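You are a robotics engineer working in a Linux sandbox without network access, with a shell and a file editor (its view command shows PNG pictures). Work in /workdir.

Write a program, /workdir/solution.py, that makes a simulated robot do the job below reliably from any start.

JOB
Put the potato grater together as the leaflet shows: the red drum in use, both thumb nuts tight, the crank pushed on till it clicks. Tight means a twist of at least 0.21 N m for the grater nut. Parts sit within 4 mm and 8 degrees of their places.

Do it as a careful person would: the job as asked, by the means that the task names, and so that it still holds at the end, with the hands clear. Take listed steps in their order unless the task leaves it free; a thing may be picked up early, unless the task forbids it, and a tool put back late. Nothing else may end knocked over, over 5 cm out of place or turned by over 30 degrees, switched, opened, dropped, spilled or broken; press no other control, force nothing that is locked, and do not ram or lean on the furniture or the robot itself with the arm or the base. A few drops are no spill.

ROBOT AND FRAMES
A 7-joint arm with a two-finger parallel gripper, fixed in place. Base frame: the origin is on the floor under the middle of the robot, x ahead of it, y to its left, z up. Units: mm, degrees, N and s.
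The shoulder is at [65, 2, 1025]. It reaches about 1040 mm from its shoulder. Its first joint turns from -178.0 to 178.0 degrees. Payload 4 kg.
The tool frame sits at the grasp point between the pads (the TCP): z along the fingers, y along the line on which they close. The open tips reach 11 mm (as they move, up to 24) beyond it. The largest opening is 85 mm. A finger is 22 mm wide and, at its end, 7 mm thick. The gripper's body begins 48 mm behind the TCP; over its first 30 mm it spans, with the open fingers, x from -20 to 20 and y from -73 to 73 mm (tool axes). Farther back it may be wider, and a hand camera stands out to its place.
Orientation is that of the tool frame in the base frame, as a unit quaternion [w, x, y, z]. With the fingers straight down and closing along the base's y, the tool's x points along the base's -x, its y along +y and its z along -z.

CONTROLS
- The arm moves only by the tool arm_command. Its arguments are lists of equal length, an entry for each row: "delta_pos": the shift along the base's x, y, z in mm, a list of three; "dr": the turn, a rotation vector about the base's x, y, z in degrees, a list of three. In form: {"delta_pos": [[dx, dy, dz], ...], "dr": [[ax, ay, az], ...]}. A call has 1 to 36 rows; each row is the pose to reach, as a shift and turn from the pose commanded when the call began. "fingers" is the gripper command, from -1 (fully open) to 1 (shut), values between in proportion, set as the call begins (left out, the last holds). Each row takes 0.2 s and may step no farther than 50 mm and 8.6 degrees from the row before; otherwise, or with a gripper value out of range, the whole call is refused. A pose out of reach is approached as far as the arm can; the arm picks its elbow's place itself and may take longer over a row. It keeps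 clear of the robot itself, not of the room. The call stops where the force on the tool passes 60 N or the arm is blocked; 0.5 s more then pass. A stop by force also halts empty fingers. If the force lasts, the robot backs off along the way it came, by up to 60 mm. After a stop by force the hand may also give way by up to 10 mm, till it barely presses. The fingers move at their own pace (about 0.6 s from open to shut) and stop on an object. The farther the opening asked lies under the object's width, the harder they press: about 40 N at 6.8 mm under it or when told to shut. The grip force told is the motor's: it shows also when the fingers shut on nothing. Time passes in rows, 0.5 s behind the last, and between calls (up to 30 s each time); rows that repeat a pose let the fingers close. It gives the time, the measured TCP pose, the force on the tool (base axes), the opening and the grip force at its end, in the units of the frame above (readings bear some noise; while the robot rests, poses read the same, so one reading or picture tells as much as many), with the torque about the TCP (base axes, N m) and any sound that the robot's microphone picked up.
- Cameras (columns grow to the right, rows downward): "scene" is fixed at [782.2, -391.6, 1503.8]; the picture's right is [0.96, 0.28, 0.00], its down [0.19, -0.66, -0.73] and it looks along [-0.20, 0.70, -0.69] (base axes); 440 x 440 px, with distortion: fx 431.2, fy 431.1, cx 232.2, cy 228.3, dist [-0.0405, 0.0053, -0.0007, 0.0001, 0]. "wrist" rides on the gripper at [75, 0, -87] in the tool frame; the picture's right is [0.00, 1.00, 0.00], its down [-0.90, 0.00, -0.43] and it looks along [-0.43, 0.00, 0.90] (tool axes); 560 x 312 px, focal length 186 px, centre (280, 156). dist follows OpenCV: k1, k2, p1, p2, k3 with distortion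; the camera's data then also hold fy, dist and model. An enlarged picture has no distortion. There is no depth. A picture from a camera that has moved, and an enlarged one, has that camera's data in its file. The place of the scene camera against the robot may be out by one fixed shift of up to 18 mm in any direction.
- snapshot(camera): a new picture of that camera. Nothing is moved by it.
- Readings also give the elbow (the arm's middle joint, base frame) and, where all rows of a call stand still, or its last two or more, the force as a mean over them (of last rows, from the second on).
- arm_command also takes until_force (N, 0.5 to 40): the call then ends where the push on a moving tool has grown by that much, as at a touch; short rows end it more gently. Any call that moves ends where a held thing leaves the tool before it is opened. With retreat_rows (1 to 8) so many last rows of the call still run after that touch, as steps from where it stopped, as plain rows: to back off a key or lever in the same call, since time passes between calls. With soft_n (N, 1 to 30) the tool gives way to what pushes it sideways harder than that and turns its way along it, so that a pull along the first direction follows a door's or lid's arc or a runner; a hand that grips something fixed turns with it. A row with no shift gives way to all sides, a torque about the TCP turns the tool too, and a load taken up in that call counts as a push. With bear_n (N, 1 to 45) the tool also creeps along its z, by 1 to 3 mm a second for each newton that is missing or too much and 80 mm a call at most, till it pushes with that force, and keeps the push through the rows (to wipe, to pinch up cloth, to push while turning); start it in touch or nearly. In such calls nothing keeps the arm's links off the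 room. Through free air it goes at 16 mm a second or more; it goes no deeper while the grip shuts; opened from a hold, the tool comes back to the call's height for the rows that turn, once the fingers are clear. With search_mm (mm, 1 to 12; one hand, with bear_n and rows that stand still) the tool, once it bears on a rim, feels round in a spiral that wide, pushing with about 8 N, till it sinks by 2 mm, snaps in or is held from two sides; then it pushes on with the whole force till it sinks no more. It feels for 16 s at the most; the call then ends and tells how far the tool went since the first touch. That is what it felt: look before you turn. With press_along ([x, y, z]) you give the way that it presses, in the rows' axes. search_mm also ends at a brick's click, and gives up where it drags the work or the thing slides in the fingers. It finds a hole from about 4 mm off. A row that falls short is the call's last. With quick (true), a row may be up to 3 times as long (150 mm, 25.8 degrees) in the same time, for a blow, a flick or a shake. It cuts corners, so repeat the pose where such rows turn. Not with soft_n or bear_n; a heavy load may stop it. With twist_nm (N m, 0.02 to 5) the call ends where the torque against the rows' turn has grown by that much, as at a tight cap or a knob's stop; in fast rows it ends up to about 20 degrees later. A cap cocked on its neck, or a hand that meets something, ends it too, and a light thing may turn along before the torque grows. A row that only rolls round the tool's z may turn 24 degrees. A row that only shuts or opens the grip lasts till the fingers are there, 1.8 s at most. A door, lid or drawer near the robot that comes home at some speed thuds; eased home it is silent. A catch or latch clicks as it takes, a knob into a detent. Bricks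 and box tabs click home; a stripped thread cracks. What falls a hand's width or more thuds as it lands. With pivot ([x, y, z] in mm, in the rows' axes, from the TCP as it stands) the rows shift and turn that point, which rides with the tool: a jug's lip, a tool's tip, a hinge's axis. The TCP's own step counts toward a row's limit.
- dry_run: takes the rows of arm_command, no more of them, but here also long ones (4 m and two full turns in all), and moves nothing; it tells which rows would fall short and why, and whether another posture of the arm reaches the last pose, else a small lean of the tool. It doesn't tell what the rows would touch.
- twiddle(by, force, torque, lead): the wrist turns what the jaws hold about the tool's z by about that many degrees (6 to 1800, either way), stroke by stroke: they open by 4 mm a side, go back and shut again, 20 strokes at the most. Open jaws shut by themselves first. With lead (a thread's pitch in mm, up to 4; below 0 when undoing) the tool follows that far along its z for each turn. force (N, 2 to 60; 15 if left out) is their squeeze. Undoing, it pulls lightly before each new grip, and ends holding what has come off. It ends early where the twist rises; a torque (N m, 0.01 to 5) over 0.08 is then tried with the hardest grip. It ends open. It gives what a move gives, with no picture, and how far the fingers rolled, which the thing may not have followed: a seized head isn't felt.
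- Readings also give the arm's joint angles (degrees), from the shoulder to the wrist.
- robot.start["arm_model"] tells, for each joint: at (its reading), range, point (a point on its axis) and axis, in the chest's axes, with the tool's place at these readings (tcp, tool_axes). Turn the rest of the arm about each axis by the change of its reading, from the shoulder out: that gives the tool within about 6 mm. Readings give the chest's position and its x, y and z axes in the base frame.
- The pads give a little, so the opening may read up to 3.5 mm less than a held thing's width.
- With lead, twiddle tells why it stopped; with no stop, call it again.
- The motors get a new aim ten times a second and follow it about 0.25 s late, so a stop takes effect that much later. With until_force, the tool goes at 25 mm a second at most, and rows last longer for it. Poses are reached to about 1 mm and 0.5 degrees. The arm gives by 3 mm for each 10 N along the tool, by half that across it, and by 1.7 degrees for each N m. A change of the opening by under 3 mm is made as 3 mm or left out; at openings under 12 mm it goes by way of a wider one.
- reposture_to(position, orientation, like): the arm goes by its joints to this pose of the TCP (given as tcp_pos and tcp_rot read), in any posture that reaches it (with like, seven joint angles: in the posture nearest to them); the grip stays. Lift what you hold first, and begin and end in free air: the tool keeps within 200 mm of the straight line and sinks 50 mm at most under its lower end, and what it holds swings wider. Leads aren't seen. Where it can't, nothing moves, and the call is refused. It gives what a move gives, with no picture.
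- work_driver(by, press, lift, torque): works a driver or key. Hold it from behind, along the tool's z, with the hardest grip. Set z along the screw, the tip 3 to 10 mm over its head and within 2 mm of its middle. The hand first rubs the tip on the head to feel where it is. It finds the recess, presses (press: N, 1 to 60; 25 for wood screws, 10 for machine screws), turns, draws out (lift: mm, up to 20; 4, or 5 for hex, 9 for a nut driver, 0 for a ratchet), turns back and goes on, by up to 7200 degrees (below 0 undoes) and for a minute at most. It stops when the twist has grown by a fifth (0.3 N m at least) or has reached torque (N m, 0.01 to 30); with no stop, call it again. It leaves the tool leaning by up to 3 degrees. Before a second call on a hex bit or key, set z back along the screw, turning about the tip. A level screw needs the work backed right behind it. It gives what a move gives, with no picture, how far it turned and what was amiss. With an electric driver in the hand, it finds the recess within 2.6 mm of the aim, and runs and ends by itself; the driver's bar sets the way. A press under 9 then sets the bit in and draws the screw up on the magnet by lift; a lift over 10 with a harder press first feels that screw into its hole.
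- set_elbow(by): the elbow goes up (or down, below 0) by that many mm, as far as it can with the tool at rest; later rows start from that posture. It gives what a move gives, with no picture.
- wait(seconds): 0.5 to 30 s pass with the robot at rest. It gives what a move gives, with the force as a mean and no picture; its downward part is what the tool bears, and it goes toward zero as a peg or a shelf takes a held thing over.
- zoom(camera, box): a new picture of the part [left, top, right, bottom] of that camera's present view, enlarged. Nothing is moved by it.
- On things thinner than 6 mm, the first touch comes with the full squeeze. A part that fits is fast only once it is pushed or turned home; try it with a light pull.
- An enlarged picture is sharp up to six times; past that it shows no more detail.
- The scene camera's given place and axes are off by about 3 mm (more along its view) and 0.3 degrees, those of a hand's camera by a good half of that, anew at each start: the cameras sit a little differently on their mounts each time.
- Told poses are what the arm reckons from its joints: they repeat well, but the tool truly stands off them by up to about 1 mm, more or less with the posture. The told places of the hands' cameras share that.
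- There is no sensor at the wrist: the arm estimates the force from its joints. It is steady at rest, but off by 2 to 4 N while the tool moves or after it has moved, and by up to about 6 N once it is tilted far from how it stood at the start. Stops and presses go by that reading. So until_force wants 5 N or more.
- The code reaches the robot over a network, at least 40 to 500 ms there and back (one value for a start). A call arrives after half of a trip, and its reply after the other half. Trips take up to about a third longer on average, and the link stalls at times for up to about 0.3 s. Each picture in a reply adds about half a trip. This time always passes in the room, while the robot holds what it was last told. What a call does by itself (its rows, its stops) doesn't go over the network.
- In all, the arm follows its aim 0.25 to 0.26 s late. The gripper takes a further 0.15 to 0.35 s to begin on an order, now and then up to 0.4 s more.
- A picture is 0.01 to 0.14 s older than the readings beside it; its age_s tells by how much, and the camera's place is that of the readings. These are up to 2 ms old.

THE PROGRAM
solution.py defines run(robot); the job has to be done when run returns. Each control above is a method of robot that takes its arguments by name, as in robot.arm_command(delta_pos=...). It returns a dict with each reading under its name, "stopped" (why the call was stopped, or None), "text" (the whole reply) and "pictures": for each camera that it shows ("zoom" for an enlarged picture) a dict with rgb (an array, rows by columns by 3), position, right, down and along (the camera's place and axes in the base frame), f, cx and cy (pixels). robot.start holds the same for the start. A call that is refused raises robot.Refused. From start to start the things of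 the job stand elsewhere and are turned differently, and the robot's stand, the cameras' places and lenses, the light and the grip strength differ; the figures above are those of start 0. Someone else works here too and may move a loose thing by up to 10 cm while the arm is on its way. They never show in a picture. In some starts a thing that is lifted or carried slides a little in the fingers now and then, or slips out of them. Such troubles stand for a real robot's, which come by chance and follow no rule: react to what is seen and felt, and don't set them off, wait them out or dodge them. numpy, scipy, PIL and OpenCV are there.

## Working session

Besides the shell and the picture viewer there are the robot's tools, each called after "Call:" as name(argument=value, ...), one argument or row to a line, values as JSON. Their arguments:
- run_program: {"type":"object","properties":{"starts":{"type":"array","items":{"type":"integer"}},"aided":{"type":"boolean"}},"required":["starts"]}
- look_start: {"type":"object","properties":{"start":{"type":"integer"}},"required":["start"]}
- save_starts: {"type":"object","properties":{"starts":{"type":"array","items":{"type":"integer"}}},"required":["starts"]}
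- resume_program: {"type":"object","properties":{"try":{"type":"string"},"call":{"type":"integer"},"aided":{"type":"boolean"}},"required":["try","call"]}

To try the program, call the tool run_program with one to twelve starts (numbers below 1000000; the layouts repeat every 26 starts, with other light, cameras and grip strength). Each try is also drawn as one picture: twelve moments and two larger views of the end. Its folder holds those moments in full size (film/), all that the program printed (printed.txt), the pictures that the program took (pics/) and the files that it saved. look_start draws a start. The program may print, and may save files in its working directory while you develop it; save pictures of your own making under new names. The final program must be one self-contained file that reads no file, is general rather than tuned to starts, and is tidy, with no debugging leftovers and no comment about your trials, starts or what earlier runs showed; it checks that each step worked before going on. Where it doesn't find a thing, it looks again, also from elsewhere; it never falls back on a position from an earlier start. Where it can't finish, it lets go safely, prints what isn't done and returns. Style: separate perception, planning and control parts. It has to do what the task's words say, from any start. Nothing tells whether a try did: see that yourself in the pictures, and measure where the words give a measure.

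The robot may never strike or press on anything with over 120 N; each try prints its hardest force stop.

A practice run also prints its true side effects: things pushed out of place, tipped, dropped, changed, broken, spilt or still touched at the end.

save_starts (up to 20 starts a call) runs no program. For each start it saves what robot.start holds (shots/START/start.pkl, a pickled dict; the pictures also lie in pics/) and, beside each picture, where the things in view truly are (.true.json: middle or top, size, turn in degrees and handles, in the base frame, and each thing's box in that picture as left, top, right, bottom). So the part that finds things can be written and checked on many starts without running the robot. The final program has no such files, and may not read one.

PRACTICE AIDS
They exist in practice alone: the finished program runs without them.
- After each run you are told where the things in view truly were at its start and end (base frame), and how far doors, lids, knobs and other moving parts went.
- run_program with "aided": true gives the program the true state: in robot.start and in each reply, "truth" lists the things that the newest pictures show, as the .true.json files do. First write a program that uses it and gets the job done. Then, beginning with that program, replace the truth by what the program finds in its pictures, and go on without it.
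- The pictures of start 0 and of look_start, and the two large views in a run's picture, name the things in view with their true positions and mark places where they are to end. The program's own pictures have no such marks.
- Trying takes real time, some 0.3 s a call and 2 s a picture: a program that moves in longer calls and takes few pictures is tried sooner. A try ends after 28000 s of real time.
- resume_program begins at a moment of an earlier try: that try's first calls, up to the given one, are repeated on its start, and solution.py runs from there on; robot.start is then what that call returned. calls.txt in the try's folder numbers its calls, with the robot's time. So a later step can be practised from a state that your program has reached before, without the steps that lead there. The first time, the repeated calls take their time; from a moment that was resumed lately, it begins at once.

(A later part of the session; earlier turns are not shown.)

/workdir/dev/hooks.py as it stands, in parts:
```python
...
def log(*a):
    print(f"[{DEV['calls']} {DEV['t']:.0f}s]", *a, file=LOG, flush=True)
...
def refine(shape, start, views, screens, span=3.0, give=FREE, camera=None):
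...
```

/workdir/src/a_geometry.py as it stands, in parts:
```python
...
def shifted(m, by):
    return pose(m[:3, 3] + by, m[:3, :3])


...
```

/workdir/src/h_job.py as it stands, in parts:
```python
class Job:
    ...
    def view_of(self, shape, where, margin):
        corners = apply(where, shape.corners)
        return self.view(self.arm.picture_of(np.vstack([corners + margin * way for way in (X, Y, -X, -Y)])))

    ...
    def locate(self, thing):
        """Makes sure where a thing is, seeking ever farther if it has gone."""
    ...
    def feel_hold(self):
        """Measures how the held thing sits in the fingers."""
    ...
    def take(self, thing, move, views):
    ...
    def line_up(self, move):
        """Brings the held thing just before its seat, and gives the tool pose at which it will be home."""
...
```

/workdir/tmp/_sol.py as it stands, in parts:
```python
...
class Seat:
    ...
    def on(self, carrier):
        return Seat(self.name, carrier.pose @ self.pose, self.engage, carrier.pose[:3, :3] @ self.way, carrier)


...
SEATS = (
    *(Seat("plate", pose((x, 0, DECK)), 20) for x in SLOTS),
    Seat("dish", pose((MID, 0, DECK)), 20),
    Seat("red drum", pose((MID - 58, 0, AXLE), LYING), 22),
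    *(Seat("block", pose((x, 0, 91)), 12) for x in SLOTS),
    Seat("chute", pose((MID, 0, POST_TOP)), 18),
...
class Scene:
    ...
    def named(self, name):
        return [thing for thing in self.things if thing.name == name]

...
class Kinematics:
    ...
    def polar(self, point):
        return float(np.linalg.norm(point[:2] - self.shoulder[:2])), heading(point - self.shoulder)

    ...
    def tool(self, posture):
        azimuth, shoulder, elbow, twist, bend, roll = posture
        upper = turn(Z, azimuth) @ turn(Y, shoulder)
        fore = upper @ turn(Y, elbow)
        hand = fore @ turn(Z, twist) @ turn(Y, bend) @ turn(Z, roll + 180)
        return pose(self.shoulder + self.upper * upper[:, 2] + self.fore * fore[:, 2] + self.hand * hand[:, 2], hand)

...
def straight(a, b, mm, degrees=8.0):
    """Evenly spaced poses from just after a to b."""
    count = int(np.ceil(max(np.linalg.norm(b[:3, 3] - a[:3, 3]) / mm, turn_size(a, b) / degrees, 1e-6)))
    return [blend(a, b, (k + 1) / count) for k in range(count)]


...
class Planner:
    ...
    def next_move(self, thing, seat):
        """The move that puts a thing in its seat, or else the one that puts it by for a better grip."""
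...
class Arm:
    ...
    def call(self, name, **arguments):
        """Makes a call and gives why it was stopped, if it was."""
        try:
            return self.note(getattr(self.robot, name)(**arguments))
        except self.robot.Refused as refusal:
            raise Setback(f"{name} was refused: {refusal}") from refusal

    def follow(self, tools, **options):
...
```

```bash
cd /workdir && cat src/h_job.py dev/hooks.py dev/x1.py resume.py build.py
```

```text
class Job:
    """Finds the parts and fits them one by one."""

    def __init__(self, robot, start):
        self.start, self.arm, self.scene = start, Arm(robot, start), Scene()
        self.kinematics = Kinematics(start)
        self.planner = Planner(self.scene, self.kinematics)
        self.held, self.hold_width = None, 0.0
        self.facing = 0.0

    # ---- moving ----

    def check(self, stopped):
        if self.held and self.arm.opening < max(self.hold_width - 6, 1.0):
            raise Setback(f"the {self.held[0].name} slipped out")
        if stopped:
            raise Setback(stopped)

    def travel(self, tool):
        """Goes to a pose by a free way, with the elbow up."""
        arm = self.arm
        self.check(arm.follow(self.planner.route(arm.tool, tool, arm.opening, self.held)))
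        if abs(arm.reply["joint angles"][2]) > 15:
            self.check(arm.call("set_elbow", by=120))
        if np.linalg.norm(arm.tool[:3, 3] - tool[:3, 3]) > 2.5 or turn_size(arm.tool, tool) > 1.5:
            self.check(arm.line(tool))
        if np.linalg.norm(arm.tool[:3, 3] - tool[:3, 3]) > 6 or turn_size(arm.tool, tool) > 4:
            raise Setback("the arm fell short")

    # ---- looking ----

    def view(self, picture):
        return View(picture, self.arm.tool, self.arm.opening, self.scene.camera)

    def view_of(self, shape, where, margin):
        corners = apply(where, shape.corners)
        return self.view(self.arm.picture_of(np.vstack([corners + margin * way for way in (X, Y, -X, -Y)])))

    def view_around(self, point, radius):
        return self.view(self.arm.picture_of(point + circle(radius, 0, sides=12)))

    def ring_pose(self, azimuth, side):
        at = self.kinematics.shoulder + turn(Z, azimuth) @ (560, 0, 65)
        return pose(at, turn(Z, azimuth + side * 90) @ DOWN)

    def sweep(self, side):
        """Wide views from a ring high above the table."""
        views = []
        for k, offset in enumerate(np.arange(-45, 56, 20)):
            tool = self.ring_pose(self.facing + side * offset, side)
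            if self.scene.table is not None:
                self.travel(tool)
            elif k:
                self.check(self.arm.follow(self.planner.swing(self.arm.tool, tool)))
            else:
                self.raise_elbow(tool)
            views.append(self.view(self.arm.wide_picture()))
        return views

    def raise_elbow(self, tool):
        """Brings the arm from whatever posture it starts in to the one that it works in."""
        arm = self.arm
        self.check(arm.line(shifted(arm.tool, max(tool[2, 3] + 40 - arm.tool[2, 3], 0) * Z), 40, fingers=-1))
        high = shifted(tool, 30 * Z)
        self.check(arm.call("reposture_to", position=high[:3, 3].tolist(), like=self.kinematics.joints(high),
                            orientation=np.roll(Rotation.from_matrix(high[:3, :3]).as_quat(), 1).tolist()))

    def survey(self):
        scene = self.scene
        self.facing = table_bearing(self.start["pictures"]["scene"], self.kinematics.shoulder)
        views = self.sweep(1)
        scene.camera.balance_on_table([view.rgb for view in views])
        scene.find_table(views)
        if not scene.find_base(views):
            views = self.sweep(-1)
            if not scene.find_base(views):
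                raise Setback("the base is not to be seen")
        self.facing = self.kinematics.polar(scene.base.middle)[1]
        scene.find_missing(views)
        if any(thing.pose is None for thing in scene.things):
            scene.find_missing(views + self.sweep(-1))
        self.calibrate()

    def calibrate(self):
        base, views = self.scene.base, []
        for tool in self.planner.calibration_poses(self.arm.mount, base.middle, self.arm.tool):
            self.travel(tool)
            views.append(self.view_of(base.shape, base.pose, 8))
        self.scene.calibrate(views)

    def inspect(self, thing):
        """Looks at a thing from two sides, and checks what stands around it. Gives the close views, if it is there."""
        scene, arm, close, wide = self.scene, self.arm, [], []
        for tool in self.planner.viewpoints(arm.mount, thing.middle, thing.shape.radius, arm.tool, 85, [thing]):
            self.travel(tool)
            if arm.opening < 80:
                arm.open_to(85)
            close.append(self.view_of(thing.shape, thing.pose, 14))
            wide.append(self.view_around(thing.middle - 10 * Z, 125))
        if not close:
            return None
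        found = scene.find_near(thing, close, thing.pose)
        gone = scene.review(wide, thing)
        for other in gone + [thing] * (not found):
            other.pose = None
        for other in gone + [thing] * (not found):
            scene.find(other, wide, Scene.ANYWHERE)
        return close if found else None

    def locate(self, thing):
        """Makes sure where a thing is, seeking ever farther if it has gone."""
        for side in (1, -1, 1, -1):
            for _ in range(2):
                if thing.pose is not None:
                    views = self.inspect(thing)
                    if views:
                        return views
            thing.pose = None
            views = self.sweep(side)
            self.scene.find_missing(views)
            self.scene.find_missing(views, Scene.ANYWHERE)
        raise Setback(f"the {thing.name} is not to be seen")

    def feel_hold(self):
        """Measures how the held thing sits in the fingers."""
        thing, within = self.held
        guess = self.arm.tool @ within
        view = self.view_of(thing.shape, guess, 10)
        fit = refine(thing.shape, guess, [view], [], 4, (4, 4, 4, 6, 6, 6))
        if fit.quality < 0.7:
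            search = Search(thing.kind, [view], [], self.scene.table, (-50, 900))
            other = search.best(*search.vary(np.tile(guess[:3, :3], (3000, 1, 1)), np.tile(apply(guess, thing.shape.middle), (3000, 1)), 7))
            fit = other if other and other.evidence > 1.1 * fit.evidence else fit
        if fit.quality < 0.5:
            raise Setback(f"the {thing.name} is not in the fingers as planned")
        self.held = (thing, inverse(self.arm.tool) @ fit.pose)

    # ---- handling ----

    def take(self, thing, move, views):
        arm, before = self.arm, thing.pose
        arm.open_to(move.opening)
        self.travel(move.pick @ pose(-Planner.BACK_OFF * Z))
        view = self.view_of(thing.shape, before, 12)
        if self.scene.fit(thing, [view], give=(2, 2, 2, 3, 3, 3)).quality < 0.5:
            raise Setback(f"the {thing.name} has been moved")
        now = self.scene.fit(thing, views + [view], 2).pose
        pick = shifted(move.pick, apply(now @ inverse(before), move.pick[:3, 3]) - move.pick[:3, 3])
        above = pick @ pose(-Planner.BACK_OFF * Z)
        stopped = arm.follow([above] + straight(above, pick, 5) + [pick], until_force=9)
        if stopped and np.linalg.norm(arm.tool[:3, 3] - pick[:3, 3]) > 2.5:
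            arm.line(above)
            raise Setback(f"the fingers met something on their way to the {thing.name}")
        arm.open_to(0)
        if not -6 < arm.opening - move.hold.width < 4:
            arm.open_to(move.opening)
            arm.line(above)
            raise Setback(f"the fingers did not close on the {thing.name}")
        self.held, self.hold_width = (thing, inverse(pick) @ now), arm.opening
        self.check(arm.line(self.kinematics.within_reach(shifted(arm.tool, 38 * Z)), 8))
        self.feel_hold()

    def tool_for(self, goal, back, way):
        """The tool pose that brings the held thing to so far before a goal."""
        thing, within = self.held
        if not thing.kind.spin:
            at = self.planned_tool @ within
            goal = pose(goal[:3, 3], turn_between(at[:3, 2], goal[:3, 2]) @ at[:3, :3])
        return shifted(goal, -back * np.asarray(way)) @ inverse(within)

    def sight(self, seat, goal):
        """The goal as the camera sees it from here."""
        carrier = seat.carrier
        if carrier is None:
            return goal
        view = self.view_around(goal[:3, 3], 75)
        held = Thing("held", self.held[0].kind, self.arm.tool @ self.held[1])
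        fit = refine(carrier.shape, carrier.pose, [view], self.scene.screens(carrier, self.held[0]) + [held], 3,
                     (2, 2, 1.5, 0.25, 0.25, 1))
        if fit.quality < 0.45:
            raise Setback(f"the {carrier.name} is not where it was")
        return fit.pose @ inverse(carrier.pose) @ goal

    def line_up(self, move):
        """Brings the held thing just before its seat, and gives the tool pose at which it will be home."""
        seat, goal, arm = move.seat, move.goal, self.arm
        self.planned_tool = goal @ move.hold.tool
        low = seat.engage + 6
        high = self.planner.clear_distance(self.held[0], goal, seat, low)
        self.travel(self.tool_for(goal, high, seat.way))
        for back in (high, low, low) if high > low + 12 else (low, low):
            self.feel_hold()
            seen = self.sight(seat, goal)
            tool = self.tool_for(seen, back, seat.way)
            off = self.held[0].kind.apart(arm.tool @ self.held[1], tool @ self.held[1])
            if back == low and off[0] < 0.6 and off[1] < 0.7:
                break
            level = shifted(tool, seat.way * ((arm.tool[:3, 3] - tool[:3, 3]) @ seat.way))
            self.check(arm.follow(straight(arm.tool, level, 6, 3) + [level] + straight(level, tool, 15) + [tool]))
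        return self.tool_for(seen, 0, seat.way)

    def insert(self, home, seat):
        """Slides the held thing along its way till it is home. Gives how far short it stays."""
        arm = self.arm

        def short():
            return float((home[:3, 3] - arm.tool[:3, 3]) @ seat.way)

        start, end = shifted(home, -short() * seat.way), shifted(home, 3 * seat.way)
        arm.follow([start] + straight(start, end, 2.5), until_force=7)
        self.check(None)
        if short() > 2.5 and seat.engage:
            arm.stay(3, bear_n=10, search_mm=3, press_along=seat.way.tolist())
            self.check(None)
        return short()

    def let_go(self):
        arm, (thing, within) = self.arm, self.held
        self.scene.put(thing, arm.tool @ within)
        self.held = None
        arm.open_to(max(self.hold_width + Planner.RELEASE + 1.5, 16))
        self.check(arm.line(self.kinematics.within_reach(arm.tool @ pose(-Planner.BACK_OFF * Z)), 10))

    def put(self, move):
        home = self.line_up(move)
        self.insert(home, move.seat)
        self.let_go()

    # ---- the steps ----

    def in_seat(self, thing, seat):
        mm, degrees = thing.kind.apart(thing.pose, seat.pose)
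        return mm < 3 and degrees < 5

    def fit_part(self, step):
        scene = self.scene
        thing = [thing for thing in scene.named(step.name) if thing not in scene.fitted.values()][0]
        for _ in range(5):
            views = self.locate(thing)
            seat = step.on(scene.base)
            if self.in_seat(thing, seat):
                scene.fitted[step] = thing
                return
            move = self.planner.next_move(thing, seat)
            if move is None:
                raise Setback(f"no way to take the {thing.name}")
            self.take(thing, move, views)
            self.put(move)
        raise Setback(f"the {thing.name} does not sit")

    def run(self):
        self.survey()
        for step in SEATS:
            if step not in self.scene.fitted:
                self.fit_part(step)


def run(robot):
    Job(robot, robot.start).run()
import pickle, time, traceback
from PIL import Image
np.set_printoptions(precision=1, suppress=True, linewidth=200)
DEV = dict(calls=0, t=0, job=None, truth=[], n=0, state=None, t0=time.time())
LOG = open('log.txt', 'w')
def log(*a):
    print(f"[{DEV['calls']} {DEV['t']:.0f}s]", *a, file=LOG, flush=True)
class Proxy:
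    def __init__(s, r): s.r = r; s.Refused = r.Refused; s.start = r.start
    def __getattr__(s, name):
        def f(**k):
            DEV['calls'] += 1
            r = getattr(s.r, name)(**k)
            DEV['t'] = r.get('time_s', DEV['t'])
            if 'truth' in r: DEV['truth'] = r['truth']
            if name != 'zoom':
                o = {a: (np.round(b, 2).tolist() if a != 'like' else '') for a, b in k.items() if a not in ('delta_pos', 'dr', 'position', 'orientation')}
                extra = [l for l in r['text'].split('\n') if l.split(':')[0] not in ('time_s', 'tcp_pos', 'tcp_rot', 'contact_force', 'torque', 'width', 'finger_force', 'joint angles', 'elbow', 'chest position', 'chest axes', "joints allow a turn about the tool's z of", 'mean force') and l.strip()]
                log('  .', name[:7], len(k.get('dr', ())), o or '', r['tcp_pos'], 'F', r['contact_force'], 'M', r['torque'], 'w', r['width'], 'q', np.round(r['joint angles']).astype(int), '|'.join(extra)[:330])
            return r
        return f
def _wrap(cls, name, before=None, after=None):
    old = getattr(cls, name)
    def new(self, *a, **k):
        if before: before(self, *a, **k)
        r = old(self, *a, **k)
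        if after: after(self, r, *a, **k)
        return r
    setattr(cls, name, new)
def _draw(v, shape, where):
    im = v.rgb.copy()
    P = apply(where, shape.seen_edges(apply(inverse(where), v.eye), 300)[0]); P = P[v.shows(P, [])]
    for x, y in v.project(P)[0].round().astype(int): im[y, x] = (0, 255, 255)
    return im
def _save(tag, views, shape, where):
    DEV['n'] += 1
    ims = [_draw(v, shape, where) if where is not None else v.rgb for v in views]
    Image.fromarray(np.hstack(ims)).save(f"o{DEV['calls']:03d}_{tag.replace(' ', '')}.jpg", quality=90)
def _name(shape):
    return next(t.name for t in DEV['job'].scene.things if t.shape is shape)
def _rel(m):
    b = DEV['job'].scene.base.pose; r = inverse(b) @ m
    return f"{r[:3, 3]} z{r[:3, 2].round(2).tolist()} x{r[:3, 0].round(2).tolist()}"
def _fs(f): return 'None' if f is None else f"q{f.quality:.2f} e{f.edges:.2f} c{f.colour:.2f} s{f.shown:.1f}"
_refine = refine
def refine(shape, start, views, screens, span=3.0, give=FREE, camera=None):
    f = _refine(shape, start, views, screens, span, give, camera)
    import sys
    who = sys._getframe(1).f_code.co_name
    if who == 'fit': who = sys._getframe(2).f_code.co_name
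    if who not in ('best', '<listcomp>', 'review'):
        log(who, _name(shape), _fs(f), 'moved', apply(f.pose, shape.middle) - apply(start, shape.middle), rotvec(f.pose[:3, :3] @ start[:3, :3].T), _rel(f.pose))
        _save(who + '_' + _name(shape), views[-2:] if who != 'take' else views[-1:], shape, f.pose)
    elif who == 'review' and f.quality < .62: log(who, _name(shape), _fs(f))
    return f
def _best(self, f, *a):
    log('search', _name(self.shape), len(self.views), _fs(f), (apply(f.pose, self.shape.middle), round(angle_between(f.pose[:3, 2], Z)), _rel(f.pose) if DEV['job'].scene.base.pose is not None else '') if f else '')
    if len(self.views) <= 2: _save('search_' + _name(self.shape), self.views, self.shape, f and f.pose)
_wrap(Search, 'best', after=_best)
def _move(self, m, thing, *a, **k):
    log('PLAN', thing.name, m and (m.seat.name, round(m.cost, 1), 'open', m.opening, 'w', m.hold.width, 'tcp', m.hold.tool[:3, 3], 'lean', round(angle_between(m.pick[:3, 2], -Z)), round(angle_between((m.goal @ m.hold.tool)[:3, 2], -Z))))
_wrap(Planner, 'next_move', after=_move)
_wrap(Scene, 'calibrate', after=lambda s, *a: log('CAL', s.camera.error[:3, 3], rotvec(s.camera.error[:3, :3]).round(2).tolist(), s.table, s.base.middle))
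_wrap(Job, 'insert', after=lambda s, r, *a, **k: log('INSERT short', r))
def _snap(self, *a, **k):
    S = self.scene
    st = dict(table=S.table, rim=S.rim, poses=[t.pose for t in S.things], fitted={SEATS.index(a): S.things.index(b) for a, b in S.fitted.items()}, balance=S.camera.balance, error=S.camera.error, facing=self.facing, mount=self.arm.mount, start={k: self.start[k] for k in ('arm_model', 'chest position')}, cam=(self.arm.focal, self.arm.centre, self.arm.frame))
    pickle.dump(st, open(f"state{DEV['calls']:03d}.pkl", 'wb'))
    log('STEP', a[0].name if a else '')
_wrap(Job, 'fit_part', before=_snap)
_view_init = View.__init__
VIEWS = []
def _vi(self, picture, tool, opening, camera):
    _view_init(self, picture, tool, opening, camera)
    VIEWS.append((DEV['calls'], dict({k: v for k, v in picture.items() if k != 'rgb'}, png=cv2.imencode('.png', picture['rgb'])[1] if DEV.get('keep', 1) else None), tool, opening))
View.__init__ = _vi
_sb = Setback.__init__
def _sbi(self, *a): _sb(self, *a); log('SETBACK', *a)
Setback.__init__ = _sbi
def make_job(robot):
    st = DEV['state']
    if st is None:
        job = Job(Proxy(robot), robot.start); DEV['job'] = job
        return job
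    start = dict(robot.start, **st['start'])
    start['pictures'] = {'wrist': dict(position=np.zeros(3), right=X, down=Y, along=Z, f=st['cam'][0], cx=st['cam'][1][0], cy=st['cam'][1][1], rgb=np.zeros((312, 560, 3)))}
    job = Job(Proxy(robot), start); DEV['job'] = job; S = job.scene
    S.table, S.rim, S.camera.balance, S.camera.error, job.facing, job.arm.mount = (st[k] for k in ('table', 'rim', 'balance', 'error', 'facing', 'mount'))
    for t, p in zip(S.things, st['poses']): t.pose = p
    S.fitted = {SEATS[a]: S.things[b] for a, b in st['fitted'].items()}
    job.survey = lambda: None
    return job
def main(job): job.run()
def run(robot):
    try:
        main(make_job(robot))
    except Exception:
        log(traceback.format_exc()); print(traceback.format_exc()[-500:])
    finally:
        try: _snap(DEV['job'])
        except Exception: pass
        pickle.dump(VIEWS, open('views.pkl', 'wb'))
        log('real', round(time.time() - DEV['t0']), 'cpu', round(time.process_time()))
def main(job):
    job.survey()
    for step in SEATS[:7]:
        job.fit_part(step)
# resume.py TRY CALL [dev files]: builds solution.py with the job's state at that call
import sys,pickle,base64,build
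raw=open(f'runs/{sys.argv[1]}/state{int(sys.argv[2]):03d}.pkl','rb').read()
open('solution.py','w').write(build.source(['dev/hooks.py']+sys.argv[3:])+f"\nimport base64\nDEV['state']=pickle.loads(base64.b64decode({base64.b64encode(raw)!r}));DEV['calls']={int(sys.argv[2])}\n")
import sys,glob
def source(dev=()):
    parts=[open(f).read().strip('\n') for f in sorted(glob.glob('/workdir/src/*.py'))]
    parts+=[open(f).read().strip('\n') for f in dev]
    return '\n\n\n'.join(parts)+'\n'
if __name__=='__main__':
    open('/workdir/solution.py','w').write(source(sys.argv[1:]))
```

```bash
cd /workdir && ls runs/008_start5 | head -100 | tr '\n' ' '; echo; tail -n 5 runs/008_start5/calls.txt; grep -v '^\[[0-9]* [0-9]*s\]   \.' runs/008_start5/log.txt | cut -c1-220 | tail -n 45; ls tmp | head -80 | tr '\n' ' '
```

```text
calls.txt film film.png log.txt o077_calibrate_base.jpg o084_search_plate.jpg o087_take_plate.jpg o091_feel_hold_plate.jpg o093_feel_hold_plate.jpg o094_sight_base.jpg o096_feel_hold_plate.jpg o097_sight_base.jpg o109_search_plate.jpg o116_search_plate.jpg o119_take_plate.jpg o123_feel_hold_plate.jpg o125_feel_hold_plate.jpg o126_sight_base.jpg o128_feel_hold_plate.jpg o129_sight_base.jpg o141_search_plate.jpg o148_search_dish.jpg o151_take_dish.jpg o155_feel_hold_dish.jpg o157_feel_hold_dish.jpg o158_sight_base.jpg o160_feel_hold_dish.jpg o161_sight_base.jpg o163_feel_hold_dish.jpg o164_sight_base.jpg o175_search_dish.jpg o182_search_reddrum.jpg o186_take_reddrum.jpg o190_feel_hold_reddrum.jpg o193_feel_hold_reddrum.jpg o194_sight_base.jpg o196_feel_hold_reddrum.jpg o197_sight_base.jpg o199_feel_hold_reddrum.jpg o199_search_reddrum.jpg o200_sight_base.jpg o213_search_reddrum.jpg o221_search_block.jpg o228_search_block.jpg o231_take_block.jpg o235_feel_hold_block.jpg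 o237_feel_hold_block.jpg o238_sight_base.jpg o240_feel_hold_block.jpg o241_sight_base.jpg o243_feel_hold_block.jpg o244_sight_base.jpg o256_search_block.jpg o262_search_block.jpg o265_take_block.jpg o269_feel_hold_block.jpg o271_feel_hold_block.jpg o272_sight_base.jpg o274_feel_hold_block.jpg o275_sight_base.jpg o277_feel_hold_block.jpg o278_sight_base.jpg o289_search_block.jpg o296_search_chute.jpg o299_take_chute.jpg o303_feel_hold_chute.jpg o306_feel_hold_chute.jpg o307_sight_base.jpg o309_feel_hold_chute.jpg o310_sight_base.jpg o321_search_chute.jpg pics printed.txt solution.py state077.pkl state109.pkl state141.pkl state175.pkl state213.pkl state256.pkl state289.pkl state321.pkl views.pkl 
317 401.0 s zoom
318 401.1 s zoom
319 404.6 s arm_command
320 404.6 s zoom
321 404.7 s zoom
[213 274s] search red drum 2 q0.75 e0.77 c0.70 s7.3 (array([493.4, 266.7, 825.8]), 91, '[-17.2   0.8  85.6] z[1.0, 0.0, -0.01] x[-0.0, 1.0, 0.01]')
[213 274s] STEP block
[221 283s] search block 2 None 
[221 283s] search block 2 q0.79 e0.79 c0.79 s8.9 (array([623. , -66.6, 762.7]), 1, '[ 294.6 -260.3    8.9] z[0.01, -0.01, 1.0] x[-0.88, 0.48, 0.01]')
[228 288s] search block 2 q0.84 e0.86 c0.82 s11.1 (array([623.2, -66.1, 762.3]), 1, '[ 294.9 -259.9    8.6] z[-0.01, 0.0, 1.0] x[-0.89, 0.46, -0.01]')
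[228 288s] PLAN block ('block', np.float64(2.3), 'open', 42, 'w', 24, 'tcp', array([ 4. ,  0. , 41.2]), 'lean', 1, 0)
[231 292s] take block q0.87 e0.89 c0.82 s7.3 moved [-1.2  1.2 -3.5] [ 1.6  0.8 -0.3] [ 293.1 -259.     5.1] z[0.01, -0.02, 1.0] x[-0.88, 0.47, 0.02]
[231 292s] take block q0.86 e0.89 c0.81 s12.3 moved [-0.4  0.2 -0.5] [ 0.2  0.1 -0. ] [ 294.4 -259.8    8.1] z[-0.01, 0.0, 1.0] x[-0.89, 0.46, -0.01]
[235 299s] feel_hold block q0.89 e0.94 c0.79 s7.3 moved [-0.4  0.  -0.9] [-0.4 -0.5  0. ] [ 294.6 -260.6   45.6] z[-0.02, 0.01, 1.0] x[-0.89, 0.46, -0.02]
[237 304s] feel_hold block q0.89 e0.94 c0.80 s7.0 moved [-0.3 -0.2 -0.4] [-0.1  0.1  0.1] [ -6.6  -0.1 126.7] z[0.0, 0.0, 1.0] x[-1.0, 0.0, 0.0]
[238 304s] sight base q0.82 e0.89 c0.68 s5.5 moved [-0.3 -0.1 -0.7] [ 0.1  0.1 -0.1] [-0.4 -0.2 -0.7] z[0.0, -0.0, 1.0] x[1.0, -0.0, -0.0]
[240 305s] feel_hold block q0.89 e0.94 c0.81 s7.2 moved [0.2 0.1 0.3] [ 0.  -0.1 -0. ] [ -6.4  -0.2 126.5] z[0.0, 0.0, 1.0] x[-1.0, -0.01, 0.0]
[241 305s] sight base q0.81 e0.89 c0.67 s5.5 moved [-0.2 -0.1 -0.7] [ 0.1  0.1 -0. ] [-0.3 -0.1 -0.7] z[0.0, -0.0, 1.0] x[1.0, -0.0, -0.0]
[243 307s] feel_hold block q0.75 e0.86 c0.54 s7.2 moved [0.2 0.4 0.4] [ 0.1 -0.5 -0.2] [ -6.4   0.7 108.6] z[-0.01, -0.01, 1.0] x[-1.0, 0.01, -0.01]
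[244 307s] sight base q0.80 e0.84 c0.72 s5.6 moved [-0.1 -0.  -0.5] [ 0.1  0.1 -0. ] [-0.3  0.1 -0.5] z[0.0, -0.0, 1.0] x[1.0, -0.0, -0.0]
[246 311s] INSERT short -0.8868329371699808
[256 322s] search block 2 q0.76 e0.96 c0.38 s6.2 (array([439.9, 286.5, 843.4]), 1, '[-6.4 -0.3 89.8] z[0.0, -0.02, 1.0] x[-1.0, 0.0, 0.0]')
[256 322s] STEP block
[262 330s] search block 2 q0.78 e0.83 c0.69 s8.3 (array([676.9,  52.3, 763. ]), 2, '[ 301.  -130.1    9.4] z[-0.02, 0.01, 1.0] x[0.9, -0.44, 0.03]')
[262 330s] PLAN block ('block', np.float64(2.5), 'open', 42, 'w', 24, 'tcp', array([ 4. ,  0. , 38.7]), 'lean', 2, 0)
[265 336s] take block q0.90 e0.93 c0.85 s8.7 moved [-0.5  0.3 -1.4] [ 0.8  0.4 -0.2] [ 300.3 -129.9    8. ] z[-0.01, 0.0, 1.0] x[0.9, -0.44, 0.01]
[265 336s] take block q0.82 e0.85 c0.77 s10.2 moved [-0.3  0.1 -0.9] [ 0.6  0.1 -0.1] [ 300.6 -130.     8.5] z[-0.02, 0.0, 1.0] x[0.9, -0.44, 0.02]
[269 342s] feel_hold block q0.91 e0.93 c0.89 s6.2 moved [-0.6  0.3 -3.1] [-0.3 -0.2  0.1] [ 299.8 -130.4   44. ] z[-0.03, 0.01, 1.0] x[0.9, -0.44, 0.03]
[271 346s] feel_hold block q0.75 e0.88 c0.50 s6.2 moved [0.5 0.  0.9] [-0.2  0.1  0.6] [ 87.4   0.2 126.9] z[0.01, 0.0, 1.0] x[1.0, 0.01, -0.01]
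[272 346s] sight base q0.82 e0.81 c0.85 s5.3 moved [ 0.2  0.  -0.8] [ 0.1  0.  -0.1] [ 0.1  0.2 -0.8] z[0.0, -0.0, 1.0] x[1.0, -0.0, -0.0]
[274 347s] feel_hold block q0.83 e0.92 c0.64 s6.1 moved [ 0.1 -0.1  0.3] [ 0.7  0.5 -0.6] [ 87.9   0.1 127.1] z[0.01, -0.01, 1.0] x[1.0, -0.01, -0.01]
[275 347s] sight base q0.82 e0.81 c0.86 s5.2 moved [-0.1  0.1 -0.8] [ 0.   0.1 -0. ] [-0.2  0.1 -0.8] z[0.0, 0.0, 1.0] x[1.0, -0.0, -0.0]
[277 349s] feel_hold block q0.89 e0.96 c0.76 s6.0 moved [-0.4 -0.  -0.1] [ 0.2 -0.  -0.3] [ 87.2  -0.5 107.3] z[0.0, -0.0, 1.0] x[1.0, -0.0, -0.0]
[278 349s] sight base q0.80 e0.77 c0.86 s4.8 moved [-0.   0.2 -0.9] [ 0.   0.  -0.1] [-0.1  0.2 -0.9] z[0.0, -0.0, 1.0] x[1.0, -0.0, -0.0]
[280 353s] INSERT short -1.5513575339487096
[289 361s] search block 2 q0.79 e0.87 c0.65 s9.7 (array([528.7, 252.2, 843.5]), 1, '[88.6  0.7 89.9] z[0.02, -0.0, 1.0] x[1.0, -0.0, -0.02]')
[289 361s] STEP chute
[296 369s] search chute 2 q0.80 e0.78 c0.84 s15.6 (array([713.6, 166.2, 775. ]), 0, '[292.5 -10.6   9.9] z[-0.0, 0.0, 1.0] x[0.46, 0.89, -0.0]')
[296 369s] PLAN chute ('chute', np.float64(0.0), 'open', 78, 'w', 60, 'tcp', array([ 0. ,  0. , 46.1]), 'lean', 0, 0)
[299 376s] take chute q0.80 e0.80 c0.81 s12.3 moved [-0.5 -0.2 -0.3] [ 0.3  0.1 -0.1] [292.  -10.9   9.7] z[0.0, -0.0, 1.0] x[0.47, 0.89, 0.0]
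[299 376s] take chute q0.80 e0.79 c0.83 s17.4 moved [-0.2 -0.1 -0.1] [ 0.1  0.1 -0. ] [292.4 -10.8   9.8] z[0.0, -0.0, 1.0] x[0.46, 0.89, 0.0]
[303 382s] feel_hold chute q0.75 e0.77 c0.71 s10.5 moved [-0.7  0.6 -0.8] [-0.   0.1 -0.1] [291.5 -11.4  46.5] z[0.0, -0.01, 1.0] x[0.47, 0.89, 0.0]
[306 388s] feel_hold chute q0.77 e0.73 c0.86 s10.5 moved [-0.5 -0.4  0. ] [-0.1  0.2  0. ] [ 40.1   0.2 147.7] z[0.0, 0.0, 1.0] x[1.0, 0.0, -0.0]
[307 388s] sight base q0.70 e0.78 c0.56 s6.1 moved [ 0.2  0.3 -0.1] [-0.  -0.1  0. ] [ 0.2  0.4 -0.1] z[-0.0, 0.0, 1.0] x[1.0, 0.0, 0.0]
[309 390s] feel_hold chute q0.81 e0.78 c0.87 s10.6 moved [-0.   0.3 -0.3] [0. 0. 0.] [ 40.   -0.  140.8] z[0.0, 0.0, 1.0] x[1.0, 0.0, -0.0]
[310 390s] sight base q0.70 e0.78 c0.56 s6.1 moved [ 0.2  0.3 -0.1] [-0.  -0.1  0. ] [ 0.2  0.3 -0.1] z[-0.0, -0.0, 1.0] x[1.0, 0.0, 0.0]
[312 394s] INSERT short -0.5025645711323583
[321 405s] search chute 2 q0.82 e0.78 c0.90 s15.6 (array([484.4, 269.3, 882.5]), 0, '[ 41.2   0.1 117.4] z[0.01, -0.0, 1.0] x[-1.0, 0.0, 0.01]')
[321 405s] STEP 
[321 405s] real 535 cpu 34
_sol.py a.png b.png c.png col.pkl data1.pkl data12.pkl o1 o2 off1.pkl world0.pkl world1.pkl world10.pkl world11.pkl world2.pkl world3.pkl world4.pkl world5.pkl world6.pkl world7.pkl world8.pkl world9.pkl 
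```

View /workdir/runs/008_start5/film.png

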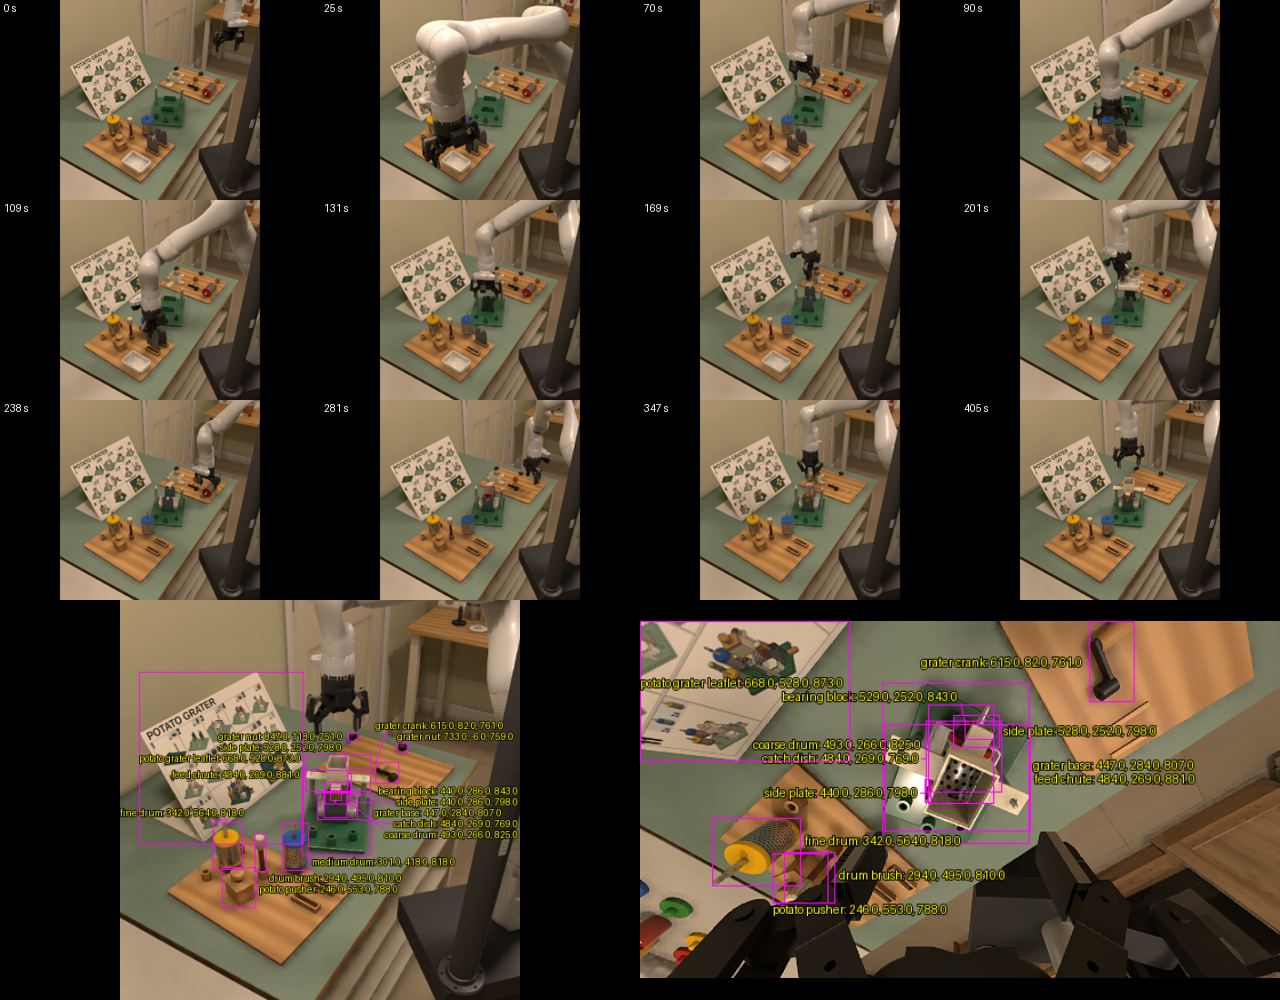

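```bash
cd /workdir && ls start0/pics shots | head -40; cat start0/pics/000_scene.true.json 2>/dev/null | head -c 2500; ls shots/5 shots/5/*
```

```text
shots:
0
1
10
11
12
2
3
4
5
6
7
8
9

start0/pics:
000_scene.json
000_scene.png
000_wrist.json
000_wrist.png
shots/5/start.pkl

shots/5:
pics
start.pkl

shots/5/pics:
000_scene.json
000_scene.png
000_scene.true.json
000_wrist.json
000_wrist.png
000_wrist.true.json
```

```bash
cd /workdir && cat > dev/x2.py <<'E'
def main(job):
    scene, arm = job.scene, job.arm
    step = SEATS[7]
    thing = min(scene.named('nut'), key=lambda t: job.kinematics.polar(t.middle)[0])
    views = job.locate(thing)
    seat = step.on(scene.base)
    move = job.planner.next_move(thing, seat)
    job.take(thing, move, views)
    home = job.line_up(move)
    start, end = shifted(home, 20*Z), shifted(home, -3*Z)
    arm.follow([start] + straight(start, end, 2.5), until_force=7)
    log('short', (arm.tool[:3,3]-home[:3,3]))
    job.feel_hold()
    log('short', (arm.tool[:3,3]-home[:3,3]))
    for k in range(5):
        s = arm.call('twiddle', by=720, lead=1.0, torque=0.3)
        log('TW', s, arm.reply['text'], {k: v for k, v in arm.reply.items() if k not in ('text','pictures','truth')})
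        log('short', (arm.tool[:3,3]-home[:3,3]))
        v = job.view_of(thing.shape, seat.pose, 20)
        f = refine(thing.shape, shifted(seat.pose, (arm.tool[2,3]-home[2,3])*Z), [v], [], 3)
        if s or 'rose' in arm.reply['text'] or 'tight' in arm.reply['text']: break
E
python3 resume.py 008_start5 321 dev/x2.py
```

```text
(no output)
```

Call:
resume_program(
  try="008_start5",
  call=321,
  aided=true,
)

```text
start 5: the program ran to its end; ended at 617 s after 31 calls; force stops 0; side effects: none; picture: runs/009_start5/film.png
truly, at the start (base frame, mm): grater base middle [447.0, 284.0, 807.0], turned -22.0 degrees; side plate middle [188.0, 420.0, 794.0], turned -50.0 degrees; bearing block middle [623.0, -67.0, 762.0], turned -49.0 degrees; fine drum middle [342.0, 564.0, 818.0], turned 34.0 degrees; side plate middle [226.0, 374.0, 794.0], turned -50.0 degrees; bearing block middle [677.0, 51.0, 762.0], turned 132.0 degrees; medium drum middle [301.0, 418.0, 818.0], turned -103.0 degrees; catch dish middle [135.0, 500.0, 765.0], turned -50.0 degrees; coarse drum middle [537.0, 15.0, 778.0], turned -139.0 degrees; feed chute middle [713.0, 166.0, 774.0], turned 41.0 degrees; potato pusher middle [246.0, 553.0, 788.0], turned 25.0 degrees; drum brush middle [294.0, 495.0, 810.0], turned -50.0 degrees; grater nut middle [733.0, -6.0, 759.0], turned -65.0 degrees; grater nut middle [847.0, 118.0, 751.0], turned -21.0 degrees; grater crank middle [615.0, 82.0, 761.0], turned 41.0 degrees; parts board middle [653.0, 74.0, 747.0], turned -49.0 degrees
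truly, at the end (base frame, mm): grater base middle [447.0, 284.0, 807.0], turned -22.0 degrees; side plate middle [440.0, 286.0, 798.0], turned -22.0 degrees; bearing block middle [440.0, 286.0, 843.0], turned -22.0 degrees; fine drum middle [342.0, 564.0, 818.0], turned 34.0 degrees; side plate middle [528.0, 252.0, 798.0], turned -22.0 degrees; bearing block middle [529.0, 252.0, 843.0], turned 158.0 degrees; medium drum middle [301.0, 418.0, 818.0], turned -103.0 degrees; catch dish middle [484.0, 269.0, 769.0], turned -22.0 degrees; coarse drum middle [493.0, 266.0, 825.0], turned -112.0 degrees; feed chute middle [484.0, 269.0, 881.0], turned -22.0 degrees; potato pusher middle [246.0, 553.0, 788.0], turned 25.0 degrees; drum brush middle [294.0, 495.0, 810.0], turned -50.0 degrees; grater nut middle [459.0, 207.0, 871.0], turned -18.0 degrees; grater crank middle [615.0, 82.0, 761.0], turned 41.0 degrees; parts board middle [653.0, 74.0, 747.0], turned -49.0 degrees; potato grater leaflet middle [668.0, 528.0, 873.0], turned -48.0 degrees
```

```bash
cd /workdir && cut -c1-1300 runs/009_start5/log.txt; ls runs/009_start5
```

```text
[322 408s]   . arm_com 11  [736.4, -10.4, 870.8] F [0.8, 0.9, 0.4] M [-0.12, 0.13, 0.02] w 84.8 q [  0  60   2  39  -2  81 -59] 
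[325 410s]   . arm_com 6  [622.5, -42.3, 818.2] F [-0.4, -0.5, 0.7] M [0.16, -0.04, -0.09] w 84.8 q [  0  47   8  79  -8  54 -80] 
[327 410s] search nut 2 q0.78 e0.81 c0.73 s10.1 (array([733.8,  -4.7, 759.6]), 1, '[ 374.6 -161.9    9.5] z[0.01, 0.01, 1.0] x[-0.48, 0.88, -0.0]')
[327 410s] PLAN nut ('nut', np.float64(0.8), 'open', 45.7, 'w', 27.7, 'tcp', array([ 0. ,  0. , 29.4]), 'lean', 1, 0)
[328 412s]   . arm_com 1 {'fingers': -0.08} [622.4, -42.2, 818.2] F [-0.1, -0.7, 0.6] M [0.18, 0.0, -0.1] w 46.1 q [  0  47   8  79  -8  54 -80] 
[329 417s]   . arm_com 19  [734.5, -4.0, 824.2] F [0.9, -0.3, 0.6] M [0.04, 0.09, -0.14] w 46.1 q [ -6  64 -20  42  19  76  31] 
[330 418s]   . set_elb 0 {'by': 120} [734.7, -3.9, 825.3] F [0.2, 0.5, -0.3] M [0.03, 0.08, -0.18] w 46.1 q [ -4  63 -11  42  10  75  34] out of reach, approached as far as the arm can: row 1
[331 418s] take nut q0.77 e0.81 c0.70 s9.3 moved [ 0.3 -0.4 -0. ] [-0.6 -1.9  0.1] [ 375.3 -162.1    9.5] z[-0.03, 0.0, 1.0] x[1.0, 0.0, 0.03]
[331 418s] take nut q0.77 e0.81 c0.71 s12.0 moved [ 0.1 -0.1 -0. ] [-0.3 -0.6 -1. ] [ 374.9 -161.9    9.5] z[-0.01, 0.01, 1.0] x[1.0, -0.02, 0.01]
[332 421s]   . arm_com 11 {'until_force': 9} [733.5, -4.7, 779.2] F [0.7, -1.4, -0.3] M [0.33, 0.13, 0.05] w 46.1 q [ -4  66 -11  45  11  70  34] 
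[333 423s]   . arm_com 1 {'fingers': 1.0} [733.3, -4.7, 779.7] F [1.1, -0.8, 0.0] M [0.23, 0.19, -0.02] w 27.2 q [ -4  66 -11  45  11  70  34] 
[334 424s]   . arm_com 6  [733.8, -5.3, 817.7] F [1.5, 0.4, -0.1] M [-0.01, 0.29, -0.12] w 27.2 q [ -4  64 -11  43  10  74  34] 
[335 424s] feel_hold nut q0.79 e0.86 c0.66 s7.0 moved [-0.3 -0.  -0. ] [ 0.8 -0.1 -0.3] [ 374.8 -162.6   47.1] z[-0.0, -0.01, 1.0] x[1.0, -0.02, 0.0]
[336 429s]   . arm_com 19  [459.2, 209.4, 917.7] F [1.0, 0.1, 0.7] M [-0.08, 0.28, 0.0] w 27.2 q [ 10  30 -26  96  15  59  57] 
[337 430s]   . set_elb 0 {'by': 120} [458.9, 209.2, 918.0] F [0.8, 0.5, 0.0] M [-0.09, 0.11, -0.14] w 27.2 q [ 19  28 -12  96   8  58  64] out of reach, approached as far as the arm can: row 1
[338 430s] feel_hold nut q0.80 e0.86 c0.70 s7.1 moved [-0.1  0.3  0.1] [ 0.   0.1 -0.5] [ 39.9 -65.5 147.5] z[0.01, 0.0, 1.0] x[0.52, 0.85, -0.01]
[339 430s] sight base q0.90 e0.90 c0.90 s2.4 moved [0.5 0.4 0.1] [ 0. -0.  0.] [0.4 0.6 0.1] z[-0.0, -0.0, 1.0] x[1.0, 0.0, 0.0]
[340 432s]   . arm_com 4  [459.3, 208.9, 911.5] F [0.1, 0.4, 0.2] M [-0.04, 0.1, -0.15] w 27.2 q [ 20  28 -12  97   8  56  63] 
[341 432s] feel_hold nut q0.79 e0.85 c0.68 s7.1 moved [-0.   0.2  0.4] [-0.1  0.  -0.8] [ 40.5 -65.4 141.3] z[-0.0, 0.0, 1.0] x[0.54, 0.84, -0.0]
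[342 432s] sight base q0.90 e0.90 c0.90 s2.2 moved [0.5 0.5 0.2] [-0. -0.  0.] [0.3 0.6 0.2] z[-0.0, -0.0, 1.0] x[1.0, 0.0, 0.0]
[343 435s]   . arm_com 11 {'until_force': 7} [459.3, 208.0, 897.9] F [0.5, -0.1, 0.6] M [0.04, 0.1, 0.07] w 27.2 q [ 19  29 -12  98   8  54  63] stopped in row 10: the force on the tool changed by as much as was asked; the commanded pose now lies on the row's line, as far along as the tool got
[343 435s] short [-0.2 -0.7  6.3]
[344 435s] feel_hold nut q0.81 e0.86 c0.71 s7.0 moved [ 0.1 -0.3 -0.5] [0.4 0.4 0.9] [ 41.  -66.3 127.2] z[0.01, -0.01, 1.0] x[0.53, 0.85, -0.0]
[344 435s] short [-0.2 -0.7  6.3]
[345 484s]   . twiddle 0 {'by': 720, 'lead': 1.0, 'torque': 0.3} [459.4, 208.2, 895.2] F [1.5, -0.5, 1.1] M [0.2, 0.33, -0.08] w 41.2 q [ 47  30  28  99 -16  55 -96] fingers rolled: 720.0|strokes: 5
[345 484s] TW None time_s: 484.5
tcp_pos: [459.4, 208.2, 895.2]
tcp_rot: [0.008, 0.75, -0.661, 0.008]
contact_force: [1.5, -0.5, 1.1]
mean force: [1.59, -0.46, 1.07]
torque: [0.2, 0.33, -0.08]
width: 41.2
finger_force: 0.0
joint angles: [47.4, 30.2, 28.3, 99.2, -15.5, 55.0, -96.1]
elbow: [209.9, 154.0, 1386.9]
chest position: [0.1, -0.0, 1024.8]
chest axes: [[1.0, 0.0, 0.0], [0.0, 1.0, 0.0], [0.0, 0.0, 1.0]]
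fingers rolled: 720.0
strokes: 5 {'stopped': None, 'time_s': 484.5, 'tcp_pos': [459.4, 208.2, 895.2], 'tcp_rot': [0.008, 0.75, -0.661, 0.008], 'contact_force': [1.5, -0.5, 1.1], 'mean force': [1.59, -0.46, 1.07], 'torque': [0.2, 0.33, -0.08], 'width': 41.2, 'finger_force': 0.0, 'joint angles': [47.4, 30.2, 28.3, 99.2, -15.5, 55.0, -96.1], 'elbow': [209.9, 154.0, 1386.9], 'chest position': [0.1, -0.0, 1024.8], 'chest axes': [[1.0, 0.0, 0.0], [0.0, 1.0, 0.0], [0.0, 0.0, 1.0]], 'fingers rolled': 720.0, 'strokes': 5}
[345 484s] short [-0.1 -0.5  3.6]
[346 484s] main nut q0.77 e0.82 c0.67 s9.2 moved [-0.2 -0.2  0.6] [-0.3  1.6  5.7] [ 40.2 -66.4 125.4] z[0.02, 0.02, 1.0] x[0.99, 0.1, -0.02]
[347 544s]   . twiddle 0 {'by': 720, 'lead': 1.0, 'torque': 0.3} [459.6, 208.4, 893.3] F [0.2, 1.0, -0.3] M [-0.13, 0.03, -0.03] w 41.2 q [ 47  31  28  99 -15  55 -96] fingers rolled: 720.0|strokes: 6
[347 544s] TW None time_s: 543.7
tcp_pos: [459.6, 208.4, 893.3]
tcp_rot: [0.011, 0.752, -0.659, 0.007]
contact_force: [0.2, 1.0, -0.3]
mean force: [0.36, 1.02, -0.2]
torque: [-0.13, 0.03, -0.03]
width: 41.2
finger_force: 0.1
joint angles: [47.0, 30.6, 27.8, 98.8, -15.2, 55.4, -96.0]
elbow: [212.0, 153.9, 1385.0]
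chest position: [0.1, -0.0, 1024.8]
chest axes: [[1.0, 0.0, 0.0], [0.0, 1.0, 0.0], [0.0, 0.0, 1.0]]
fingers rolled: 720.0
strokes: 6 {'stopped': None, 'time_s': 543.7, 'tcp_pos': [459.6, 208.4, 893.3], 'tcp_rot': [0.011, 0.752, -0.659, 0.007], 'contact_force': [0.2, 1.0, -0.3], 'mean force': [0.36, 1.02, -0.2], 'torque': [-0.13, 0.03, -0.03], 'width': 41.2, 'finger_force': 0.1, 'joint angles': [47.0, 30.6, 27.8, 98.8, -15.2, 55.4, -96.0], 'elbow': [212.0, 153.9, 1385.0], 'chest position': [0.1, -0.0, 1024.8], 'chest axes': [[1.0, 0.0, 0.0], [0.0, 1.0, 0.0], [0.0, 0.0, 1.0]], 'fingers rolled': 720.0, 'strokes': 6}
[347 544s] short [ 0.1 -0.3  1.7]
[348 544s] main nut q0.76 e0.79 c0.69 s9.2 moved [-0.1 -0.1  0.4] [0.1 0.7 2.1] [ 40.3 -66.2 123.3] z[0.01, 0.0, 1.0] x[1.0, 0.04, -0.01]
[349 604s]   . twiddle 0 {'by': 720, 'lead': 1.0, 'torque': 0.3} [460.0, 208.5, 890.0] F [-0.1, 0.2, 1.1] M [0.05, -0.05, -0.13] w 41.2 q [ 48  31  29  99 -16  55 -96] fingers rolled: 720.0|strokes: 6
[349 604s] TW None time_s: 604.4
tcp_pos: [460.0, 208.5, 890.0]
tcp_rot: [0.013, 0.751, -0.661, 0.006]
contact_force: [-0.1, 0.2, 1.1]
mean force: [0.01, 0.08, 1.17]
torque: [0.05, -0.05, -0.13]
width: 41.2
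finger_force: 0.1
joint angles: [47.5, 31.2, 28.8, 98.8, -16.1, 55.3, -95.5]
elbow: [213.9, 158.9, 1383.0]
chest position: [0.1, -0.0, 1024.8]
chest axes: [[1.0, 0.0, 0.0], [0.0, 1.0, 0.0], [0.0, 0.0, 1.0]]
fingers rolled: 720.0
strokes: 6 {'stopped': None, 'time_s': 604.4, 'tcp_pos': [460.0, 208.5, 890.0], 'tcp_rot': [0.013, 0.751, -0.661, 0.006], 'contact_force': [-0.1, 0.2, 1.1], 'mean force': [0.01, 0.08, 1.17], 'torque': [0.05, -0.05, -0.13], 'width': 41.2, 'finger_force': 0.1, 'joint angles': [47.5, 31.2, 28.8, 98.8, -16.1, 55.3, -95.5], 'elbow': [213.9, 158.9, 1383.0], 'chest position': [0.1, -0.0, 1024.8], 'chest axes': [[1.0, 0.0, 0.0], [0.0, 1.0, 0.0], [0.0, 0.0, 1.0]], 'fingers rolled': 720.0, 'strokes': 6}
[349 604s] short [ 0.5 -0.2 -1.6]
[350 604s] main nut q0.75 e0.79 c0.70 s9.2 moved [ 0.  -0.   1.5] [0.1 0.  0.9] [ 40.5 -66.  121.2] z[0.0, -0.0, 1.0] x[1.0, 0.02, -0.0]
[351 616s]   . twiddle 0 {'by': 720, 'lead': 1.0, 'torque': 0.3} [459.7, 208.5, 890.1] F [0.2, 0.1, 0.6] M [0.06, 0.16, -0.13] w 41.2 q [  49   32   31   99  -18   56 -104] fingers rolled: 1.0|strokes: 2|stopped: the twist at the wrist rose to the torque asked for
[351 616s] TW the twist at the wrist rose to the torque asked for time_s: 616.5
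tcp_pos: [459.7, 208.5, 890.1]
tcp_rot: [-0.01, -0.688, 0.726, -0.007]
contact_force: [0.2, 0.1, 0.6]
mean force: [0.12, 0.04, 0.65]
torque: [0.06, 0.16, -0.13]
width: 41.2
finger_force: 0.0
joint angles: [49.2, 31.5, 31.4, 99.0, -17.8, 55.5, -104.2]
elbow: [210.0, 164.1, 1382.0]
chest position: [0.1, -0.0, 1024.8]
chest axes: [[1.0, 0.0, 0.0], [0.0, 1.0, 0.0], [0.0, 0.0, 1.0]]
fingers rolled: 1.0
strokes: 2
stopped: the twist at the wrist rose to the torque asked for {'stopped': 'the twist at the wrist rose to the torque asked for', 'time_s': 616.5, 'tcp_pos': [459.7, 208.5, 890.1], 'tcp_rot': [-0.01, -0.688, 0.726, -0.007], 'contact_force': [0.2, 0.1, 0.6], 'mean force': [0.12, 0.04, 0.65], 'torque': [0.06, 0.16, -0.13], 'width': 41.2, 'finger_force': 0.0, 'joint angles': [49.2, 31.5, 31.4, 99.0, -17.8, 55.5, -104.2], 'elbow': [210.0, 164.1, 1382.0], 'chest position': [0.1, -0.0, 1024.8], 'chest axes': [[1.0, 0.0, 0.0], [0.0, 1.0, 0.0], [0.0, 0.0, 1.0]], 'fingers rolled': 1.0, 'strokes': 2}
[351 616s] short [ 0.2 -0.2 -1.5]
[352 616s] main nut q0.75 e0.79 c0.68 s9.2 moved [-0.1 -0.1  2.1] [-0.4  1.7 -2.5] [ 40.2 -66.2 121.9] z[0.03, 0.02, 1.0] x[1.0, -0.04, -0.02]
[352 616s] STEP 
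[352 616s] real 826 cpu 3
calls.txt
film
film.png
log.txt
o327_search_nut.jpg
o331_take_nut.jpg
o335_feel_hold_nut.jpg
o338_feel_hold_nut.jpg
o339_sight_base.jpg
o341_feel_hold_nut.jpg
o342_sight_base.jpg
o344_feel_hold_nut.jpg
o346_main_nut.jpg
o348_main_nut.jpg
o350_main_nut.jpg
o352_main_nut.jpg
pics
printed.txt
solution.py
state352.pkl
views.pkl
```

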